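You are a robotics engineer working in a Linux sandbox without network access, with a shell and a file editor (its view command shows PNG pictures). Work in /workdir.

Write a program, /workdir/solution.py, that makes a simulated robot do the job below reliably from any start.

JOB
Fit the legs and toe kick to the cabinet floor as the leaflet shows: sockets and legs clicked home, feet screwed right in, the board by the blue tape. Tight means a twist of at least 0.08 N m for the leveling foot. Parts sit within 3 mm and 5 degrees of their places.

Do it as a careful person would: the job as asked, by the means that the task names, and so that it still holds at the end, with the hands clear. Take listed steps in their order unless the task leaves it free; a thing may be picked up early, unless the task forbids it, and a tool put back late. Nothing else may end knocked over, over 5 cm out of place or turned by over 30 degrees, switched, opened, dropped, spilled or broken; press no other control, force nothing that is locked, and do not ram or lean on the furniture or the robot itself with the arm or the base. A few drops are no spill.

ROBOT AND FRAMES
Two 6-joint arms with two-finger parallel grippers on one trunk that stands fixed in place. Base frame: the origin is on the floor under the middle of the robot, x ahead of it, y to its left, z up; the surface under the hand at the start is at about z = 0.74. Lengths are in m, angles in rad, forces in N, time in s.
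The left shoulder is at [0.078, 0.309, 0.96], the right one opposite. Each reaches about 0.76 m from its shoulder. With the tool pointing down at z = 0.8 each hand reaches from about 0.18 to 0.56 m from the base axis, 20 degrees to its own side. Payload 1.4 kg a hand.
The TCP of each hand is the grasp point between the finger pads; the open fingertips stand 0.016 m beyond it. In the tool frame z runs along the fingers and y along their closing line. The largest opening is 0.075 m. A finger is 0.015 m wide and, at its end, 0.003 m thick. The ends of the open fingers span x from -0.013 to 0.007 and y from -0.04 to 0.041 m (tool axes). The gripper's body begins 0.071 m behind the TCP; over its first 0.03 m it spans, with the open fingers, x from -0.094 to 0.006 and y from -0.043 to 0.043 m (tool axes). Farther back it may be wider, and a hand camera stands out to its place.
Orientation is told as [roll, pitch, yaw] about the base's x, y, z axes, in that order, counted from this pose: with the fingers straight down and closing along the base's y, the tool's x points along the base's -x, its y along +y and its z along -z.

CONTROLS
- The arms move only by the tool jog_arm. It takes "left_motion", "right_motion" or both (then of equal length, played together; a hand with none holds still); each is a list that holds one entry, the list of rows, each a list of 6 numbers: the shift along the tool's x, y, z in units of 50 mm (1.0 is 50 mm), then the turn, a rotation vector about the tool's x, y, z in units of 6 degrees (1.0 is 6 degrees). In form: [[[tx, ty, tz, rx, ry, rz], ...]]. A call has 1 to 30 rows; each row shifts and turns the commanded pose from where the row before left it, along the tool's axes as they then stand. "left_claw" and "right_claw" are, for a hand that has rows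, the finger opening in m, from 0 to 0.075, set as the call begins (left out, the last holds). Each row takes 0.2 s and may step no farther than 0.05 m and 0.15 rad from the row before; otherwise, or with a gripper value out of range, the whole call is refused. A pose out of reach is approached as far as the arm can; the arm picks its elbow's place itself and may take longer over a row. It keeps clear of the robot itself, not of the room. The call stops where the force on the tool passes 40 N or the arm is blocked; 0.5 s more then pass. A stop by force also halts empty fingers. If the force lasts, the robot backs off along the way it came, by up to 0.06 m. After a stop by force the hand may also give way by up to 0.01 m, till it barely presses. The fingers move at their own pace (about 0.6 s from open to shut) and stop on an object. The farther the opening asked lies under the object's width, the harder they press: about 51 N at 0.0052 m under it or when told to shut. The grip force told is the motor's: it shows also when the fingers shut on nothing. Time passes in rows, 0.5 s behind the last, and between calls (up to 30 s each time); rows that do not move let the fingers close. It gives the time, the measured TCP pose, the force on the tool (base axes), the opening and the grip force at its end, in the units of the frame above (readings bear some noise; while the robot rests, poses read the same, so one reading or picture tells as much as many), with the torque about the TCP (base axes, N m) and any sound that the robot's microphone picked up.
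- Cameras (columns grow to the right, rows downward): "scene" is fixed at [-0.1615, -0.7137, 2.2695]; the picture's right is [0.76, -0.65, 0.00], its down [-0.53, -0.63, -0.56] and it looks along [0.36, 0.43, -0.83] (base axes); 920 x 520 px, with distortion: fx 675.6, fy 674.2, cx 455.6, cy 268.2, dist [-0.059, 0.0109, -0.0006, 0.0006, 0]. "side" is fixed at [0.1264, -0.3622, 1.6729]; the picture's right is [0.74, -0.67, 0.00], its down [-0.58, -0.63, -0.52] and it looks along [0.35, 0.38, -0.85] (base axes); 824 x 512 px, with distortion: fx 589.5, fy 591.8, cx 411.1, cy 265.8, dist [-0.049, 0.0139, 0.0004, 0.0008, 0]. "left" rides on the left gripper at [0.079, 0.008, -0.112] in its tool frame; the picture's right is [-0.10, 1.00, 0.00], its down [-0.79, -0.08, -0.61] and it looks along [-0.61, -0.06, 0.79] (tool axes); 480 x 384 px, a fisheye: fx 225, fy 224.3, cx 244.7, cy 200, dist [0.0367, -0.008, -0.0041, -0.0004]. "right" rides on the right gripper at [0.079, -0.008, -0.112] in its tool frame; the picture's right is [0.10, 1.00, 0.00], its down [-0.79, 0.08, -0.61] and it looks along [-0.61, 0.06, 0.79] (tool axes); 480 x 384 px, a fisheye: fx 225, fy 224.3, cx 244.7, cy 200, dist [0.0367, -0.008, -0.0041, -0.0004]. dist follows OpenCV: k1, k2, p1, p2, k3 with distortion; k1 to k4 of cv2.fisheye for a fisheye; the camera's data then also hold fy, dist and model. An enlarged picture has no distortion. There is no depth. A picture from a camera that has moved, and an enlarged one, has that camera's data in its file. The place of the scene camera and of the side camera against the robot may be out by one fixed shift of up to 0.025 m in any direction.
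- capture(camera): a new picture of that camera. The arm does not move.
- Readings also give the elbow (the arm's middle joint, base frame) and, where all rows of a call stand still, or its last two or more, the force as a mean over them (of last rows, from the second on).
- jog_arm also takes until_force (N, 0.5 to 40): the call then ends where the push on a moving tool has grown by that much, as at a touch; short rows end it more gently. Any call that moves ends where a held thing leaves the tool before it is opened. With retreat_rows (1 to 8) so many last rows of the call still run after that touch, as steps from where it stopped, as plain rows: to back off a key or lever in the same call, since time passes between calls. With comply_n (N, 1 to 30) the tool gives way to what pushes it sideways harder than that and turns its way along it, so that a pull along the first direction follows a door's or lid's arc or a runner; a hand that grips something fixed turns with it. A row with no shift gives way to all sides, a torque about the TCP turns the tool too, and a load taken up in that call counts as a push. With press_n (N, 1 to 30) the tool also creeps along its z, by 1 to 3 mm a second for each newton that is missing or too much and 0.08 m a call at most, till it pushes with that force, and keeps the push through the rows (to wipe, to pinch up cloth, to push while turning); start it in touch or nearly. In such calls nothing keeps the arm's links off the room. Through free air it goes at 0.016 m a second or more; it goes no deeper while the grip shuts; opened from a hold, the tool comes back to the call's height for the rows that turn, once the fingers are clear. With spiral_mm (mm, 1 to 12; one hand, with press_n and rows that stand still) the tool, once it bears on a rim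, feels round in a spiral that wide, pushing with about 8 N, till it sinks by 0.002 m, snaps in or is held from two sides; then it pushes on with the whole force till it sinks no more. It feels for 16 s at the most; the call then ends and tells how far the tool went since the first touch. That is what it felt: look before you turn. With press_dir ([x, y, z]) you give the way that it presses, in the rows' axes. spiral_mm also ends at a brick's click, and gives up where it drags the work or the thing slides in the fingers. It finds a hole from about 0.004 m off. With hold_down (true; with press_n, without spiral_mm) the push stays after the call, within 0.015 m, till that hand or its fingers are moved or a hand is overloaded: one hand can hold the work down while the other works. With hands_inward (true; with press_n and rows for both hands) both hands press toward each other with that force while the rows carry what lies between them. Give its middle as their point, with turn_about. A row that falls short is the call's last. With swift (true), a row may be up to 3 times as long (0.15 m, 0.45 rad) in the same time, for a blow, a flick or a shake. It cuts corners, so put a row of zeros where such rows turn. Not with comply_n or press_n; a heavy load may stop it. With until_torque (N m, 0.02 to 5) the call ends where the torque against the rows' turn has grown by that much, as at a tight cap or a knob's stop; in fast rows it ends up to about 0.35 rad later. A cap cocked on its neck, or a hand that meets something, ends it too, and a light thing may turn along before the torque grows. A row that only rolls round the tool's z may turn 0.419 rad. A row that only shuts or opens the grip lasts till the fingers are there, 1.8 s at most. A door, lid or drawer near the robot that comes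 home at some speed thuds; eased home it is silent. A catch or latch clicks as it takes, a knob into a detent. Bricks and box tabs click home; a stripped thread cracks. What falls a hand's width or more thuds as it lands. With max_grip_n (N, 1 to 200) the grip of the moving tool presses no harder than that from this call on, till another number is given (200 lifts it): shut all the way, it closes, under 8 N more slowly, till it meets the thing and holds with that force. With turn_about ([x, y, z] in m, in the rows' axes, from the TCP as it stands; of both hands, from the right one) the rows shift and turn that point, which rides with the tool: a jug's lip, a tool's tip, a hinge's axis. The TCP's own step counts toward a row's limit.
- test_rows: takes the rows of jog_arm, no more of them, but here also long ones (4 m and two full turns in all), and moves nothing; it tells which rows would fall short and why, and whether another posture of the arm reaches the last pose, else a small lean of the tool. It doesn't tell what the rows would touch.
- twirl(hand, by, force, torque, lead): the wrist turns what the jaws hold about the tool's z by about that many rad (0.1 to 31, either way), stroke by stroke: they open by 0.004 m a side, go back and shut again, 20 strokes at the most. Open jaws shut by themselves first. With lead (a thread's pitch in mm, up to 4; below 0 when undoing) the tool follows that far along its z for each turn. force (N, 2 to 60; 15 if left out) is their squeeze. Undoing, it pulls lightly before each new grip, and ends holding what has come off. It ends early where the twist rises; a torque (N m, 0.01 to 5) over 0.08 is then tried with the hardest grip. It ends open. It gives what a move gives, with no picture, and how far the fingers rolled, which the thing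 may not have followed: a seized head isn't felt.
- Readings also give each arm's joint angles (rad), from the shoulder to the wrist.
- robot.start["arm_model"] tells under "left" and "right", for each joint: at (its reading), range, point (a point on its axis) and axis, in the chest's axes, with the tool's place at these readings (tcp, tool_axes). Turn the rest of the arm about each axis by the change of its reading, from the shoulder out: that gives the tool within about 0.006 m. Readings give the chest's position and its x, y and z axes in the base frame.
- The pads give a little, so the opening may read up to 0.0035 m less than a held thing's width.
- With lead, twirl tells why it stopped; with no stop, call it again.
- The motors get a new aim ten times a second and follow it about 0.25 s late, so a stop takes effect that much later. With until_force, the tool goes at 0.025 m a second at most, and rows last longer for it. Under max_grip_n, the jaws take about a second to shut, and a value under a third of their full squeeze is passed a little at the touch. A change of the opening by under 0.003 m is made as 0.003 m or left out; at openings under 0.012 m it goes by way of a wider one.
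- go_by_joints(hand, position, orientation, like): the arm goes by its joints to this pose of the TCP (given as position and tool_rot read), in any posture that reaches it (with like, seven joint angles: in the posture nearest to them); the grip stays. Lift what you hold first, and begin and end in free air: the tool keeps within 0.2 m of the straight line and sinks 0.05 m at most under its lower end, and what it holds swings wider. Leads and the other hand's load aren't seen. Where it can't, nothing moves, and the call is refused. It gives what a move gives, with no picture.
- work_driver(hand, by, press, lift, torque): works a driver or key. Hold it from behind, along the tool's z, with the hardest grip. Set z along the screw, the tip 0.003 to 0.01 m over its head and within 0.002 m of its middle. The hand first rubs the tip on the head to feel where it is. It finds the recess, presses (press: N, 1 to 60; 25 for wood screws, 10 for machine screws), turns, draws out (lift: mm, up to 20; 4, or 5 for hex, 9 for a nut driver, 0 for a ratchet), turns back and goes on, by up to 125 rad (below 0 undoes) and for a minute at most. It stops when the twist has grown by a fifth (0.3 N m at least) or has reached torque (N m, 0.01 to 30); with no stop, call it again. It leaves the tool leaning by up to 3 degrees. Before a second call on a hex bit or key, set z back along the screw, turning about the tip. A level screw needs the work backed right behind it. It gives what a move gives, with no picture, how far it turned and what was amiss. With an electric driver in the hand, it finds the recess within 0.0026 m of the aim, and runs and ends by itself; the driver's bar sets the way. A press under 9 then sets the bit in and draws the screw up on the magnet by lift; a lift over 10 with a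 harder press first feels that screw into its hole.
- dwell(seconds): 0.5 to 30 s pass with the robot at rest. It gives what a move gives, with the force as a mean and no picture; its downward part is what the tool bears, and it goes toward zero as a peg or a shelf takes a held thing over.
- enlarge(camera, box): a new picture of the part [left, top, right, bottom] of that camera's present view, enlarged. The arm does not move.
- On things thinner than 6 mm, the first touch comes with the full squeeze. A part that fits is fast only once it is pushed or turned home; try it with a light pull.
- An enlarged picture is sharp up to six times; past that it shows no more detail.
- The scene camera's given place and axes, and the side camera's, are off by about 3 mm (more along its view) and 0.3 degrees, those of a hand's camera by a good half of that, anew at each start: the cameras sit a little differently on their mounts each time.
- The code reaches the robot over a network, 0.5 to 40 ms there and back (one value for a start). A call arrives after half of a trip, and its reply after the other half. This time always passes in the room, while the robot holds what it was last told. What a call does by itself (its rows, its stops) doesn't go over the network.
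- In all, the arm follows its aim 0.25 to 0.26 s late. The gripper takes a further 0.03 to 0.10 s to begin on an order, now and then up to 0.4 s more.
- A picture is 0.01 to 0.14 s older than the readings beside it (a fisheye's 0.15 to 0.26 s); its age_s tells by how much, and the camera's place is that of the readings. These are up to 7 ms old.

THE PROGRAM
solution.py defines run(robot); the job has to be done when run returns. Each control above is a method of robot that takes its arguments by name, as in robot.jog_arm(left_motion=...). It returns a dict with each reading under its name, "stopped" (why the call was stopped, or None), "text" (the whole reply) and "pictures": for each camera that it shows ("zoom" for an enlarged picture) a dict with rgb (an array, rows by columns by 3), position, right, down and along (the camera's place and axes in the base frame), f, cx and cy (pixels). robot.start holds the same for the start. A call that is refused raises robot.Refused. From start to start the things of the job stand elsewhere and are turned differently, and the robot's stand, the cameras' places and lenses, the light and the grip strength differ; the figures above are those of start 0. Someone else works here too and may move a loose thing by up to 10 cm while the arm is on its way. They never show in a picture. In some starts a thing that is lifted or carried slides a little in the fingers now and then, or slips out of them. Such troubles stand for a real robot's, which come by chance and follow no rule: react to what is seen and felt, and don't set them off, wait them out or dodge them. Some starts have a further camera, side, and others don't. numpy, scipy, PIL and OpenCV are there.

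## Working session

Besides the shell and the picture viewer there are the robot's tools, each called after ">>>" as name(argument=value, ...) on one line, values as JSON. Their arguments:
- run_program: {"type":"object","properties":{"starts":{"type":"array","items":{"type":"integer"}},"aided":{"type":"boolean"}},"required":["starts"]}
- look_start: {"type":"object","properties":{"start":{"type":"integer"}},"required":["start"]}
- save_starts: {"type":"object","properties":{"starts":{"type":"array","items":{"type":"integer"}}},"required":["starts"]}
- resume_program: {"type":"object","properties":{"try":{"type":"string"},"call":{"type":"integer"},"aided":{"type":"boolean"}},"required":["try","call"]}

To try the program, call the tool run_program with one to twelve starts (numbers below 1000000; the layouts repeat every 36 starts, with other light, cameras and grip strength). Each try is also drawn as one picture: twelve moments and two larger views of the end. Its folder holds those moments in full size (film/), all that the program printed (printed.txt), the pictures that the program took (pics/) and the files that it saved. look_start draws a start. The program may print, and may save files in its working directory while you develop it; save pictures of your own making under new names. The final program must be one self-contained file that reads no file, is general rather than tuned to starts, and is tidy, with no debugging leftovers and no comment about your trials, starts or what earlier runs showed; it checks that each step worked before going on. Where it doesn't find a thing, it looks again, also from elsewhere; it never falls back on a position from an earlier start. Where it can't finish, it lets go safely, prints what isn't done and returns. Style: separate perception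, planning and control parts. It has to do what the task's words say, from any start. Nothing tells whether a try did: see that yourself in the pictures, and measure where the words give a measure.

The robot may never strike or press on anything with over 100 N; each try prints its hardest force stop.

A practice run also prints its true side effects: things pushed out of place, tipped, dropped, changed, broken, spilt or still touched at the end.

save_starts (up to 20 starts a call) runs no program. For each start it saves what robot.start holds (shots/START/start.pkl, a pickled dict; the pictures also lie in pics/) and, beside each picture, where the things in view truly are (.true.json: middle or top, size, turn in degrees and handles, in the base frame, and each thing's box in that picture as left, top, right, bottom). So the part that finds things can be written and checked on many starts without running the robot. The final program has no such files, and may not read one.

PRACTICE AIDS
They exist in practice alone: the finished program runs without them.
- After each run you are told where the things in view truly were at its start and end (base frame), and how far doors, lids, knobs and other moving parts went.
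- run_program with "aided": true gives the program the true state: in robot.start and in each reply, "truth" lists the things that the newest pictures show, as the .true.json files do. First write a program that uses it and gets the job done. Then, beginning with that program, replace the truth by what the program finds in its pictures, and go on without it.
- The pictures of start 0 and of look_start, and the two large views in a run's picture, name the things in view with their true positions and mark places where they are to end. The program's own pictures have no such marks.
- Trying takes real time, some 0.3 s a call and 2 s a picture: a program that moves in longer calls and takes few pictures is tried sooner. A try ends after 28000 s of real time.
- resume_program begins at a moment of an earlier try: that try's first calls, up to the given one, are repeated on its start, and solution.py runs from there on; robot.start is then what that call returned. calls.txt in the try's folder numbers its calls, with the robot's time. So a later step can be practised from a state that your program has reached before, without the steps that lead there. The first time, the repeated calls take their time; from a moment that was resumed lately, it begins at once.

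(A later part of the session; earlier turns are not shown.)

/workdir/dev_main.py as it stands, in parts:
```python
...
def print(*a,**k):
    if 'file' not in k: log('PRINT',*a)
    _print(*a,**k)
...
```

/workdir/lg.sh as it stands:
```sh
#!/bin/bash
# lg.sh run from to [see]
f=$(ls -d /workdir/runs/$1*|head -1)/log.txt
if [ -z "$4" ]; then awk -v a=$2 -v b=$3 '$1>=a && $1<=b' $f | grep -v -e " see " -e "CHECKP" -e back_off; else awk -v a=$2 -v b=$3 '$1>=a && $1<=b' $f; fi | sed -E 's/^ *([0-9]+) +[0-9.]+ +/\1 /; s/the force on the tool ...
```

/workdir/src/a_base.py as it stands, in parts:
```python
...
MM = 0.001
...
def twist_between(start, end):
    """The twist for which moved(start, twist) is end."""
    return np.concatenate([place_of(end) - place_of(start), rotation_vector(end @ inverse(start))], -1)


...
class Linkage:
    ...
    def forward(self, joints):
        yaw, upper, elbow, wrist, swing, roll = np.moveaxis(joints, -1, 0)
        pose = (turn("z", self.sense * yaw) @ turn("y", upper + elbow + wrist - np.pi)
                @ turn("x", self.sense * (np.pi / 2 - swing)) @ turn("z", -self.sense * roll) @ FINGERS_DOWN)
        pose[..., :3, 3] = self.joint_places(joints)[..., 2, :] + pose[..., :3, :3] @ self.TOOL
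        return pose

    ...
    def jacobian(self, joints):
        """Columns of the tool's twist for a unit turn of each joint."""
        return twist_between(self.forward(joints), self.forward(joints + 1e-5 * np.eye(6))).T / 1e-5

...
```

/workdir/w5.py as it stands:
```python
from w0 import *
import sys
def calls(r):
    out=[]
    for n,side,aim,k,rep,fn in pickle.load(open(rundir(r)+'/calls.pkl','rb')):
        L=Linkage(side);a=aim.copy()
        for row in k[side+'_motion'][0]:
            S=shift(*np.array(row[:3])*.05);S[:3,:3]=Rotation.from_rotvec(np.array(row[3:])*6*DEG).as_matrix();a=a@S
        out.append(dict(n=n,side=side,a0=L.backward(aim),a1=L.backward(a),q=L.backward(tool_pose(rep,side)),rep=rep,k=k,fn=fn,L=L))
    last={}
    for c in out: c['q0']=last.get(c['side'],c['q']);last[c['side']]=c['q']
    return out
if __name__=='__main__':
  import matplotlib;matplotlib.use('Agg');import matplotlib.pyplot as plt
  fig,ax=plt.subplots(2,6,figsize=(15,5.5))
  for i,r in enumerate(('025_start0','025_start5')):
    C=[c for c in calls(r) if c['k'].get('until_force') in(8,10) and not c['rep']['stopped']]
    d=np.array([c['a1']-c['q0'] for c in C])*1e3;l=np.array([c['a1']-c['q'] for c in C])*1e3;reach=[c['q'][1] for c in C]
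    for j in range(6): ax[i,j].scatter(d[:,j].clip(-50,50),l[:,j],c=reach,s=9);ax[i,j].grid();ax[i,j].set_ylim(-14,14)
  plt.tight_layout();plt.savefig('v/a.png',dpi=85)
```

```bash
cd /workdir; cat > w6.py <<'EOF'
from w5 import *
def data(r,side,w):
    s=np.zeros(6);prev=None;A=[];b=[]
    for c in calls(r):
        if c['side']!=side: continue
        dq=c['q']-c['q0'];s1=s+(np.sign(dq)-s)*(1-np.exp(-np.abs(dq)/w))
        L=c['L'];lag=twist_between(L.forward(c['q']),L.forward(c['a1']))
        ok=c['k'].get('until_force') in(8,10) and not c['rep']['stopped']
        if ok and prev is not None:
            W=np.r_[1,1,1,.06,.06,.06][:,None]
            A.append(W*L.jacobian(c['q'])*(s1-s));b.append(W[:,0]*(lag-prev))
        prev=lag if ok else None;s=s1
    return np.array(A),np.array(b)
for w in (.002,.006,.015):
    D={(r,side):data(r,side,w) for r in ('025_start0','025_start5','025_start3','025_start25') for side in('left','right')}
    A=np.vstack([a for a,b in D.values()]);b=np.vstack([b for a,b in D.values()]);x=np.linalg.lstsq(A.reshape(-1,6),b.ravel(),rcond=None)[0]
    print(w,len(b),(x*1e3).round(1),(b.std(0)/MM).round(2),((b-A@x).std(0)/MM).round(2))
    if w==.006:
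      for k,(A,b) in D.items():
        y=np.linalg.lstsq(A.reshape(-1,6),b.ravel(),rcond=None)[0];print('  ',k,len(b),(y*1e3).round(1),(b.std(0)/MM).round(1)[:3],((b-A@x).std(0)/MM).round(1)[:3],((b-A@y).std(0)/MM).round(1)[:3])
EOF
python w6.py
```

```text
0.002 144 [-0.2  2.6 -0.5  2.3  1.4  0.9] [1.19 0.81 1.93 0.32 0.38 0.2 ] [0.77 0.62 1.2  0.23 0.24 0.18]
0.006 144 [ 0.   2.5 -1.3  1.7  2.4  1. ] [1.19 0.81 1.93 0.32 0.38 0.2 ] [0.8  0.63 1.3  0.23 0.24 0.19]
   ('025_start0', 'left') 22 [-1.8  2.1 -1.3  2.3  1.8 -0.1] [1.3 1.  2.2] [0.9 0.7 1.4] [0.9 0.6 1.4]
   ('025_start0', 'right') 12 [ 0.3  3.4 -0.9  1.   4.9  5.9] [1.1 0.6 2.2] [0.6 0.5 1.5] [0.7 0.4 1.5]
   ('025_start5', 'left') 41 [ 0.5  1.8 -1.4  1.2  3.   2.7] [1.2 0.6 1.6] [0.8 0.7 1.1] [0.8 0.6 1.1]
   ('025_start5', 'right') 6 [ 0.2  3.8  0.7 -0.5 -3.2  1.5] [0.9 0.4 1.8] [0.8 0.7 0.9] [0.7 0.3 0.7]
   ('025_start3', 'left') 27 [-1.4  4.2 -1.6  2.7 -0.2  1.4] [1.5 1.1 2.5] [0.8 0.6 1.6] [0.7 0.6 1.4]
   ('025_start3', 'right') 7 [-1.6  3.1  0.1  2.1  2.3 -0.6] [0.8 0.6 1.5] [0.5 0.5 1.4] [0.6 0.3 1.3]
   ('025_start25', 'left') 21 [-0.7  2.3 -0.5  0.8  2.   2.1] [0.8 0.6 1.3] [0.7 0.7 1. ] [0.6 0.6 1. ]
   ('025_start25', 'right') 8 [-0.7  3.4 -0.5  3.1 -2.7 -2.9] [1.1 0.6 1.6] [0.4 0.4 0.7] [0.3 0.3 0.6]
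0.015 144 [-0.4  1.6 -3.   0.5  2.1  0.2] [1.19 0.81 1.93 0.32 0.38 0.2 ] [0.81 0.61 1.43 0.24 0.26 0.19]
```

```bash
cd /workdir; ./lg.sh 025_start3 168 187 1 | grep -v "cabinet" | cut -c1-100; ./lg.sh 025_start3 325 348 1 | grep -e see -e grip | cut -c1-100; ./lg.sh 025_start3 77 118 | grep gauge | cut -c1-70
```

```text
168 see #92 socket m0.90 d0.90 v1.00 [-0.1 -0.8 0.1][-0.0 -0.0 -0.0]
168 close_in > [-0.8 0.5 -0.7][0.0 0.6 -0.2]
169 grip > w 40.9
171 see #93 socket m0.88 d0.86 v0.66 [0.1 0.2 0.4][0.0 -0.0 0.0]
171 see #93 socket m0.88 d0.86 v0.66 [0.1 0.2 0.4][0.0 -0.0 0.0]
171 insert left right plain
174 see #95 socket m0.84 d0.75 v0.66 [1.1 1.1 -0.5][-0.1 -0.0 0.0]
174 see #95 socket m0.86 d0.77 v0.66 [1.2 1.1 -0.5][-0.1 -0.2 0.0]
174 see #95 socket m0.91 d0.79 v0.66 [1.2 1.0 -0.8][3.2 -0.3 0.0]
174 gauge > [-2.8 6.5 24.5][0.7 0.3 -0.0] F[1.33 -2.35 -0.18]
177 see #97 socket m0.86 d0.77 v0.66 [0.1 -0.1 0.0][0.2 -0.0 -0.0]
177 see #97 socket m0.86 d0.78 v0.66 [0.1 -0.1 0.0][0.3 -0.2 -0.0]
177 see #97 socket m0.91 d0.78 v0.66 [0.1 -0.2 -0.2][3.3 -0.5 -0.1]
177 gauge > [1.1 0.3 20.0][0.2 -0.0 0.0] F[-1.47 2.18 0.13]
180 see #99 socket m0.86 d0.79 v0.67 [-0.1 0.2 -0.2][-0.0 0.0 -0.0]
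180 see #99 socket m0.95 d0.78 v0.68 [0.1 1.4 1.9][-8.6 1.2 -0.4]
180 see #99 socket m0.91 d0.77 v0.66 [-0.1 0.0 -0.6][3.1 -0.4 -0.0]
180 gauge > [1.0 0.5 15.7][0.3 0.0 -0.0] F[0.61 -1.35 -0.15]
183 see #101 socket m0.88 d0.79 v0.66 [-0.1 0.0 0.1][-0.0 -0.0 0.0]
183 see #101 socket m0.91 d0.80 v0.66 [-0.0 -0.0 -0.1][3.1 -0.3 0.0]
183 see #101 socket m0.91 d0.81 v0.66 [-0.0 -0.0 -0.1][3.1 -0.3 0.0]
183 gauge > [1.0 -0.2 19.2][0.3 -0.0 0.0] F[0.53 -1.12 -1.17]
186 see #103 socket m0.88 d0.80 v0.67 [0.3 -0.2 -0.1][-0.1 0.0 0.0]
186 see #103 socket m0.98 d0.80 v0.68 [0.6 1.1 2.1][-8.9 1.3 -0.4]
186 gauge > [-1.2 0.5 18.3][-8.2 1.6 -0.0] F[2.64 -4.6 -1.15]
186 PRINT Setback: the socket has shifted in the hand.
186 back_off left
187 back_off right
187 put_aside left
187 set_down left
327 see #170 clip m0.80 d0.80 v1.00 [0.7 1.7 1.4][-0.4 0.1 -21.8]
330 see #171 clip m0.76 d0.73 v1.00 [1.3 -1.9 -0.8][-0.6 0.4 -0.2]
332 see #172 clip m0.74 d0.73 v1.00 [1.0 0.4 0.4][-0.0 -0.1 0.1]
333 grip > w 49.0
339 see #175 clip m0.75 d0.75 v1.00 [10.5 1.0 9.6][-0.2 -1.4 -0.8]
342 see #176 clip m0.78 d0.75 v1.00 [0.1 0.1 -0.3][-0.0 -0.2 -0.1]
344 see #177 clip m0.78 d0.76 v1.00 [-0.0 0.3 0.4][-0.1 -0.2 -0.0]
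345 grip > w 49.9
347 see #178 clip m0.79 d0.77 v0.88 [-0.3 -0.6 -0.8][0.0 -0.0 -1.5]
347 see #178 clip m0.79 d0.77 v0.88 [-0.3 -0.6 -0.8][0.0 -0.1 -1.5]
80 gauge > [-2.1 5.7 28.4][0.7 0.4 -0.0] F[-3.15 3.43 0.02]
83 gauge > [1.6 0.2 17.1][-1.8 -2.1 0.0] F[1.1 -0.89 0.33]
86 gauge > [1.8 -0.8 18.9][-0.2 -0.3 0.0] F[-3.71 4.16 -0.26]
89 gauge > [-0.0 1.1 14.4][-0.1 -0.2 0.0] F[2.3 -1.95 0.24]
92 gauge > [0.4 -0.7 20.3][-0.1 -0.2 0.0] F[-1.5 2.02 -0.93]
95 gauge > [-2.7 2.2 14.4][0.3 0.3 -0.0] F[4.12 -3.94 -0.7 ]
98 gauge > [2.5 -2.9 29.4][-0.3 -0.4 0.0] F[-3.62 4. -0.25]
101 gauge > [-3.4 2.9 14.3][0.4 0.3 -0.0] F[3.82 -3.83 -0.8 ]
104 gauge > [2.9 -3.3 27.9][-0.2 -0.3 0.0] F[-3.49 3.52 -0.62]
107 gauge > [-3.3 2.8 15.3][0.4 0.3 -0.0] F[2.12 -2.16 -0.78]
110 gauge > [2.3 -2.6 27.4][-0.3 -0.4 0.0] F[-3.73 3.62 -0.37]
113 gauge > [-3.2 3.2 14.7][0.4 0.3 -0.0] F[4.2 -4.14 -0.77]
117 gauge > [1.9 -1.5 14.2][-0.1 -0.2 0.0] F[-0.13 -0.12 1.19]
```

```bash
cd /workdir && ls && wc -l src/*.py && cat src/a_base.py
```

```text
__pycache__
dev_1.py
dev_2.py
dev_head.py
dev_main.py
dev_survey.py
dev_t.py
devcam.py
devexp.py
devkin.py
devlib.py
dv.sh
e1.py
ed.py
lg.sh
lib_truth.py
log.txt
mk.sh
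pics
runs
shots
show_truth.py
sol.py
solution.py
src
start0
t1.py
t2.py
t3.py
t4.py
t5.py
t6.py
t7.py
t8.py
t9.py
u1.py
u2.py
u3.py
u4.py
u5.py
u6.py
u7.py
u8.py
u9.py
v
w0.py
w1.py
w2.py
w3.py
w4.py
w5.py
w6.py
   389 src/a_base.py
   400 src/b_see.py
   371 src/c_plan.py
   126 src/d_act.py
   293 src/e_job.py
   311 src/f_fit.py
    93 src/g_job.py
  1983 total
"""Fit four sockets, two clips, four legs, four feet and the toe kick board to a cabinet floor.

The file has five parts: geometry and models, perception, planning, control, and the job itself.
Lengths are in metres and angles in radians; a pose is a 4 x 4 matrix in the base frame.
"""
import itertools
from dataclasses import dataclass

import cv2
import numpy as np
from scipy.ndimage import gaussian_filter1d
from scipy.optimize import least_squares
from scipy.spatial.transform import Rotation

# ======================================================================================
# Geometry and models
# ======================================================================================

MM = 0.001
DEG = np.pi / 180
UP = np.array([0.0, 0.0, 1.0])
TABLE_Z = 0.74
PANEL_Z = 0.758


class Setback(Exception):
    """A step did not work out; it may be tried again."""


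def unit(vectors):
    return vectors / (np.linalg.norm(vectors, axis=-1, keepdims=True) + 1e-12)


def wrap(angle):
    return (angle + np.pi) % (2 * np.pi) - np.pi


def shift(x=0.0, y=0.0, z=0.0):
    """Translation, or a stack of them."""
    offset = np.stack(np.broadcast_arrays(x, y, z), -1)
    poses = np.tile(np.eye(4), offset.shape[:-1] + (1, 1))
    poses[..., :3, 3] = offset
    return poses


def turn(axis, angle):
    """Rotation about the axis 'x', 'y' or 'z', or a stack of them."""
    i, j = {"x": (1, 2), "y": (2, 0), "z": (0, 1)}[axis]
    poses = np.tile(np.eye(4), np.shape(angle) + (1, 1))
    poses[..., i, i] = poses[..., j, j] = np.cos(angle)
    poses[..., j, i] = np.sin(angle)
    poses[..., i, j] = -np.sin(angle)
    return poses


FINGERS_DOWN = turn("y", np.pi)
inverse = np.linalg.inv


def apply(pose, points):
    return points @ np.swapaxes(pose[..., :3, :3], -1, -2) + (pose[:3, 3] if pose.ndim == 2 else pose[..., None, :3, 3])


def place_of(pose):
    return pose[..., :3, 3]


def yaw_of(pose):
    return np.arctan2(pose[1, 0], pose[0, 0])


def rotation_vector(matrix):
    return Rotation.from_matrix(matrix[..., :3, :3]).as_rotvec()


def moved(pose, twist, pivot=None):
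    """The pose turned by twist[3:] about the pivot (its own origin if none) and shifted by twist[:3]."""
    pivot = place_of(pose) if pivot is None else pivot
    motion = np.eye(4)
    motion[:3, :3] = Rotation.from_rotvec(twist[3:]).as_matrix()
    motion[:3, 3] = pivot + twist[:3] - motion[:3, :3] @ pivot
    return motion @ pose


def twist_between(start, end):
    """The twist for which moved(start, twist) is end."""
    return np.concatenate([place_of(end) - place_of(start), rotation_vector(end @ inverse(start))], -1)


def between(start, end, length, angle):
    """Evenly spaced poses after the start and up to the end, no farther apart than the length and the angle."""
    twist = twist_between(start, end)
    count = 1 + int(max(np.linalg.norm(twist[:3]) / length, np.linalg.norm(twist[3:]) / angle))
    return [moved(start, twist * (k + 1) / count) for k in range(count)]


def turn_between(start, end):
    """The shortest rotation vector that takes one direction to another."""
    axis = np.cross(start, end)
    return unit(axis) * np.arctan2(np.linalg.norm(axis), start @ end)


def lean_of(pose, other=np.eye(4)):
    """The angle between the z axes of two poses."""
    return np.arccos(np.clip(pose[:3, 2] @ other[:3, 2], -1, 1))


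def level(pose, height):
    """The upright pose with the same place and heading, at the given height."""
    return shift(pose[0, 3], pose[1, 3], height) @ turn("z", yaw_of(pose))


class Solid:
    """A box, or the upright cylinder that fits into it; given in millimetres."""

    def __init__(self, x, y, z, round_=False):
        low, high = np.array([x, y, z], float).T * MM
        self.middle, self.half, self.round = (low + high) / 2, (high - low) / 2, round_

    def distance(self, points):
        """Signed distance of points from the surface."""
        over = np.abs(points - self.middle)
        if self.round:
            over = [np.hypot(over[..., 0], over[..., 1]) - self.half[0], over[..., 2] - self.half[2]]
        else:
            over = [over[..., i] - self.half[i] for i in range(3)]
        return np.sqrt(sum(np.maximum(o, 0) ** 2 for o in over)) + np.minimum(np.maximum.reduce(over), 0)

    def entry(self, eye, rays, shrink):
        """Multiple of each ray at which it enters the solid; infinite where it misses."""
        eye, half = eye - self.middle, self.half - shrink
        rays = np.where(np.abs(rays) < 1e-9, 1e-9, rays)
        near, far = (-np.sign(rays) * half - eye) / rays, (np.sign(rays) * half - eye) / rays
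        if self.round:
            square, along = (rays[:, :2] ** 2).sum(1), rays[:, :2] @ eye[:2]
            root = along ** 2 - square * (eye[:2] @ eye[:2] - half[0] ** 2)
            reach = np.sign(root) * np.sqrt(np.abs(root))
            near[:, 0], far[:, 0] = (-along - reach) / square, (-along + reach) / square
        near, far = near.max(1), far.min(1)
        return np.where((near < far) & (far > 0), near, np.inf)

    def corners(self):
        if self.round:
            ring = circle(self.half[0] / MM, 0, 24)[:, :3]
            return np.vstack([ring - self.half * UP, ring + self.half * UP]) + self.middle
        return self.middle + self.half * np.array(list(itertools.product((-1, 1), repeat=3)))

    def edges(self, spacing):
        """Points along the sharp edges, each with its tangent."""
        if self.round:
            radius = self.half[0] / MM
            return np.vstack([circle(radius, (self.middle[2] + side * self.half[2]) / MM, int(6.3 * radius / spacing))
                              for side in (-1, 1)])
        return np.vstack([line(a / MM, b / MM, spacing) for a, b in itertools.combinations(self.corners(), 2)
                          if np.count_nonzero(a - b) == 1 and np.linalg.norm(a - b) > 8 * MM])


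def cylinder(radius, bottom, top):
    return Solid((-radius, radius), (-radius, radius), (bottom, top), round_=True)


def circle(radius, height, count, middle=(0, 0)):
    """Rows of point and tangent, anticlockwise round a level circle given in millimetres."""
    angle = (np.arange(count) + 0.5) * 2 * np.pi / count
    cos, sin = np.cos(angle), np.sin(angle)
    points = np.c_[middle[0] + radius * cos, middle[1] + radius * sin, np.full(count, height)]
    return np.c_[points * MM, -sin, cos, np.zeros(count)]


def line(start, end, spacing):
    """Rows of point and tangent along a straight edge given in millimetres."""
    start, span = np.array(start, float), np.subtract(end, start)
    count = max(2, int(np.linalg.norm(span) / spacing))
    points = start + (np.arange(count)[:, None] + 0.5) / count * span
    return np.c_[points * MM, np.tile(unit(span), (count, 1))]


def rectangle(x, y, spacing):
    corners = [(x[0], y[0], 0), (x[1], y[0], 0), (x[1], y[1], 0), (x[0], y[1], 0)]
    return np.vstack([line(corners[i - 1], corners[i], spacing) for i in range(4)])


def reverse(edges):
    return edges * [1, 1, 1, -1, -1, -1]


class Shape:
    """A kind of thing: its solids, the edges that a camera sees on it and how it may come to rest.

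    tint weighs the logarithms of red, green and blue so that the thing stands out from what is
    round it. A flat shape is seen by its marks alone, which have the thing on their left.
    """

    def __init__(self, name, solids, tint=(0, 0, 0), marks=(), spacing=3.0, flat=False, tilts=(0,)):
        self.name, self.solids, self.flat = name, solids, flat
        self.tint, self.tilts, self.spacing = np.array(tint, np.float32), np.array(tilts) * DEG, spacing
        self.edges = np.vstack(list(marks) + ([] if flat else [solid.edges(spacing) for solid in solids]))
        self.corners = np.vstack([solid.corners() for solid in solids])
        self.middle = (self.corners.min(0) + self.corners.max(0)) / 2
        self.radius = np.linalg.norm(self.corners - self.middle, axis=1).max()
        self.round = all(solid.round for solid in solids)
        if solids[0].round:
            self.middle = self.middle * UP

    def distance(self, points):
        return np.minimum.reduce([solid.distance(points) for solid in self.solids])

    def entry(self, eye, rays, shrink=0.0):
        return np.minimum.reduce([solid.entry(eye, rays, shrink) for solid in self.solids])

    def resting(self, spot, support, tilt=0.0, yaw=0.0):
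        """The pose in which it rests on a level support, with its middle over the spot."""
        pose = turn("z", yaw) @ turn("y", tilt)
        return shift(*(spot[:2] - apply(pose, self.middle)[:2]), support - apply(pose, self.corners)[:, 2].min()) @ pose


# Holes in the panel's frame: x along its length, y toward the blue tape, z up from its top face.
HOLES = {"left tape-side": (-155, 78), "right tape-side": (155, 78), "left plain": (-155, -78), "right plain": (155, -78)}
CLIP_HOLES = [name for name, (_, y) in HOLES.items() if y > 0]
DARK = (-0.4, -0.4, -0.4)

PANEL = Shape("cabinet floor", [Solid((-205, 205), (-135, 135), (-18, 0))], (0.6, 0, 1.4), flat=True, marks=[
    rectangle((-205, 205), (-135, 135), 5), reverse(rectangle((-100, 100), (75, 97), 5)),
    *[reverse(circle(7.2, 0, 14, hole)) for hole in HOLES.values()]])
SOCKET = Shape("socket", [cylinder(21, 18, 42.8), cylinder(27, 13.8, 18), cylinder(7, 0.7, 13.8)], DARK,
               [circle(16.4, 42.4, 30)], tilts=(0, 32, 103, 180))
LEG = Shape("leg", [cylinder(16, 0.8, 79.2)], DARK, tilts=(0, 90))  # its upper end is the open one
LEG_FLIPPED = shift(0, 0, 80 * MM) @ turn("x", np.pi)
FOOT = Shape("foot", [cylinder(25.3, 25, 37.8), cylinder(10.9, 0.8, 25)], (-3, -1.5, 3), [circle(15.7, 38, 30)],
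             tilts=(0, 60, 180))
CLIP = Shape("clip", [cylinder(25.5, 0, 18), Solid((-13, 13), (27, 31), (0, 27)), Solid((-13, 13), (44.5, 48.5), (0, 27)),
                      Solid((-13, 13), (27, 48.5), (0, 4))], (4, -4, 0), [circle(21.5, 18, 40)], tilts=(0, 180))
CLIP_RING, CLIP_CHANNEL = Shape("ring", CLIP.solids[:1], CLIP.tint), Shape("channel", CLIP.solids[1:], CLIP.tint)
BOARD = Shape("board", [Solid((-205, 205), (-6, 6), (0, 88))], (1, -2.6, 0), spacing=6)
LEAFLET = Shape("leaflet", [Solid((-215, 215), (-25, 305), (-110, 6))], (0.6, 0, 1.4), [rectangle((-210, 210), (0, 297), 6)], 6, flat=True)
LEAFLET_LEAN = shift(0, 0, 18 * MM) @ turn("x", 61 * DEG)
RACK = Shape("rack", [Solid((-19, 19), (-175, 175), (0, 15))], spacing=99)
ROBOT_BEAM = Shape("robot", [Solid((-100, 155), (-420, 420), (770, 865)), Solid((-100, 40), (-60, 60), (770, 1600))], spacing=999)

# Height of each part's origin over the panel when it is home, and how deep it goes into what takes it.
HOME_HEIGHT = {SOCKET: -13 * MM, CLIP: 5 * MM, LEG: 5 * MM, FOOT: 61 * MM, BOARD: 9 * MM}
DEPTH = {SOCKET: 13 * MM, CLIP: 25 * MM, LEG: 25 * MM, FOOT: 24 * MM, BOARD: 26 * MM}
PLACES = {SOCKET: list(HOLES), CLIP: CLIP_HOLES, LEG: list(HOLES), FOOT: list(HOLES), BOARD: [None]}  # in the leaflet's order
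RECEIVER = {CLIP: SOCKET, LEG: SOCKET, FOOT: LEG}
TIPS = {BOARD: np.array([(-0.155, 0, 0), (0.155, 0, 0)])}  # the points that go in first, where that is not the origin
RACK_SPAN = 536 * MM  # between the two strips in which sockets and feet are laid out
CHANNEL = 37.8 * MM  # from the middle of a clip's ring to the middle of its channel
THREAD_LENGTH, THREAD_PITCH = 9 * MM, 3 * MM


@dataclass(eq=False)
class Thing:
    shape: Shape
    pose: np.ndarray
    ends_known: bool = True  # false for a leg that may lie the other way round

    @property
    def middle(self):
        return apply(self.pose, self.shape.middle)


class World:
    """What the robot believes to be where."""

    def __init__(self):
        self.panel = None
        self.loose = []
        self.fitted = {}  # (shape, hole) -> Thing; the board has no hole
        self.tight = set()  # the holes whose feet are screwed in
        self.fixtures = [Thing(ROBOT_BEAM, np.eye(4))]
        self.ground = TABLE_Z + 0.09  # the hands stay over this height until the table has been looked over

    def things(self, without=()):
        every = self.fixtures + self.loose + list(self.fitted.values()) + ([self.panel] if self.panel else [])
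        return [thing for thing in every if thing not in without]

    def missing(self, shape):
        """How many parts of a shape are not accounted for."""
        return len(PLACES[shape]) - sum(thing.shape is shape for thing in self.things())

    def home(self, shape, hole):
        """The pose in which a part is to end."""
        x, y = np.array(HOLES[hole]) * MM if hole else (0.0, HOLES[CLIP_HOLES[0]][1] * MM + CHANNEL)
        return self.panel.pose @ shift(x, y, HOME_HEIGHT[shape])

    def move_panel(self, pose):
        for thing in self.fitted.values():
            thing.pose = pose @ inverse(self.panel.pose) @ thing.pose
        self.panel.pose = pose

    def support(self, spot):
        """Height of the surface under a spot."""
        local = apply(inverse(level(self.panel.pose, PANEL_Z)), np.r_[spot[:2], PANEL_Z])
        return PANEL_Z if PANEL.distance(local) < 1e-6 else TABLE_Z


# The hand in its tool frame, in millimetres: a finger's outline as x, z and thickness, and the body.
FINGER = np.array([(-6, 16, 3), (7, 16, 3), (7, -10, 8), (-28, -10, 8), (-50, -35, 19), (7, -50, 26), (-70, -47, 26),
                   (-95, -55, 26), (-95, -72, 26), (7, -72, 26)]) * MM
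HAND_BODY = Solid((-95, 9), (-50, 50), (-125, -66))
FINGER_BALLS = np.array([(-4.5, 14.5, 1.5), (5.5, 14.5, 1.5), (4.5, 5, 2.5), (-12, 5, 2.5), (3.5, -7, 3.5), (-21, -7, 3.5),
                         (1, -20, 6), (-14, -20, 6), (-29, -20, 6), (-3, -36, 10), (-21, -36, 10), (-38, -36, 10),
                         (-5, -55, 12), (-27, -55, 12), (-50, -55, 12), (-70, -58, 11), (-87, -62, 8)]) * MM
BODY_BALLS = np.array([(x, y, -78, 14) for x in (-6, -31, -56, -81) for y in (-31, 0, 31)] + [
    (-44, 0, -110, 34), (-44, 0, -140, 34), (-44, 0, -170, 42), (-84, 0, -101, 16), (10, 0, -126, 12), (35, 0, -126, 12),
    (60, 0, -126, 12), (88, 4, -123, 16), (88, -4, -123, 16)]) * MM
HAND = Shape("hand", [HAND_BODY, Solid((-40, 9), (-18, 18), (-66, 16)), Solid((-85, 105), (-30, 30), (-170, -100))], spacing=99)
LINK = Shape("link", [Solid((-42, 42), (-42, 42), (-42, 42))], spacing=99)
WIDEST = 0.075


def hand_balls(opening):
    """Rows of x, y, z and radius that fill out the hand."""
    x, z, radius = FINGER_BALLS.T
    return np.vstack([np.c_[x, side * (opening / 2 + radius), z, radius] for side in (-1, 1)] + [BODY_BALLS])


class Linkage:
    """An arm's geometry, and how its true joints and camera differ from those that are read."""

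    SHOULDER_Z, SHOULDER_OUT, UPPER, LOWER, BEND, WRIST = 0.96, 0.02, 0.264, 0.25224, 0.24017, 0.0741
    TOOL = np.array([0.0439, 0.0, 0.1663])
    LOW = np.array([-2.583, -1.536, BEND + 0.12, -1.536, 0.035, -2.059])
    HIGH = np.array([3.019, 2.059, 3.054, 1.536, 3.107, 2.059])
    # Expected size of the errors: joint zeros, sag of two joints, the base's place, the camera's mount.
    ERROR_SIZE = np.r_[np.array([1, 1, 1, 3.5, 3.5, 3.5, 0.6, 0.6]) * DEG, [3 * MM] * 3, [1.7 * MM] * 3, [0.17 * DEG] * 3]

    def __init__(self, side):
        self.sense = {"left": -1, "right": 1}[side]
        self.base = np.array([0.06, -0.3 * self.sense, self.SHOULDER_Z])
        self.errors = np.zeros(len(self.ERROR_SIZE))

    def joint_places(self, joints):
        """Elbow, wrist, and the joint that carries the hand."""
        yaw, upper, elbow, wrist = np.moveaxis(joints, -1, 0)[:4]
        slope = np.stack([upper, upper + elbow - self.BEND, upper + elbow + wrist], -1)
        lengths = np.array([self.UPPER, self.LOWER, self.WRIST])
        out, up = self.SHOULDER_OUT + np.cumsum(lengths * np.sin(slope), -1), np.cumsum(lengths * np.cos(slope), -1)
        yaw = self.sense * yaw[..., None]
        return self.base + np.stack([out * np.cos(yaw), out * np.sin(yaw), up], -1)

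    def forward(self, joints):
        yaw, upper, elbow, wrist, swing, roll = np.moveaxis(joints, -1, 0)
        pose = (turn("z", self.sense * yaw) @ turn("y", upper + elbow + wrist - np.pi)
                @ turn("x", self.sense * (np.pi / 2 - swing)) @ turn("z", -self.sense * roll) @ FINGERS_DOWN)
        pose[..., :3, 3] = self.joint_places(joints)[..., 2, :] + pose[..., :3, :3] @ self.TOOL
        return pose

    def backward(self, pose):
        """Joint angles for a tool pose; past its reach the elbow's angle goes below its range."""
        centre = place_of(pose) - pose[..., :3, :3] @ self.TOOL - self.base
        yaw = np.arctan2(centre[..., 1], centre[..., 0])
        local = turn("z", -yaw) @ pose @ FINGERS_DOWN
        slope = np.arctan2(local[..., 0, 2], local[..., 2, 2]) + np.pi
        out = np.hypot(centre[..., 0], centre[..., 1]) - self.SHOULDER_OUT - self.WRIST * np.sin(slope)
        up = centre[..., 2] - self.WRIST * np.cos(slope)
        cosine = (out ** 2 + up ** 2 - self.UPPER ** 2 - self.LOWER ** 2) / (2 * self.UPPER * self.LOWER)
        bend = np.arccos(np.clip(cosine, -1, 1)) - np.maximum(cosine - 1, 0)
        upper = np.arctan2(out, up) - np.arctan2(self.LOWER * np.sin(bend), self.UPPER + self.LOWER * np.cos(bend))
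        swing = np.pi / 2 + self.sense * np.arcsin(np.clip(local[..., 1, 2], -1, 1))
        roll = -self.sense * np.arctan2(local[..., 1, 0], local[..., 1, 1])
        return np.stack([self.sense * yaw, upper, bend + self.BEND, slope - upper - bend - self.BEND, swing, roll], -1)

    def jacobian(self, joints):
        """Columns of the tool's twist for a unit turn of each joint."""
        return twist_between(self.forward(joints), self.forward(joints + 1e-5 * np.eye(6))).T / 1e-5

    def joint_error(self, joints):
        error = np.zeros(joints.shape) + self.errors[:6]
        forearm = np.sin(joints[..., 1] + joints[..., 2] - self.BEND)
        error[..., 1] += self.errors[6] * (np.sin(joints[..., 1]) + 0.6 * forearm)
        error[..., 2] += self.errors[7] * forearm
        return error

    def true_pose(self, joints):
        """Where the tool is when the joints read so."""
        return shift(*self.errors[8:11]) @ self.forward(joints + self.joint_error(joints))

    def read_joints(self, pose):
        """What the joints read when the tool is truly there."""
        joints = self.backward(shift(*-self.errors[8:11]) @ pose)
        return joints - self.joint_error(joints)

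    def camera_pose(self, joints, mount):
        return self.true_pose(joints) @ moved(mount, self.errors[11:])

    def slack(self, joints):
        """How far the nearest joint is from the end of its range."""
        return np.minimum(joints - self.LOW, self.HIGH - joints).min(-1)
```

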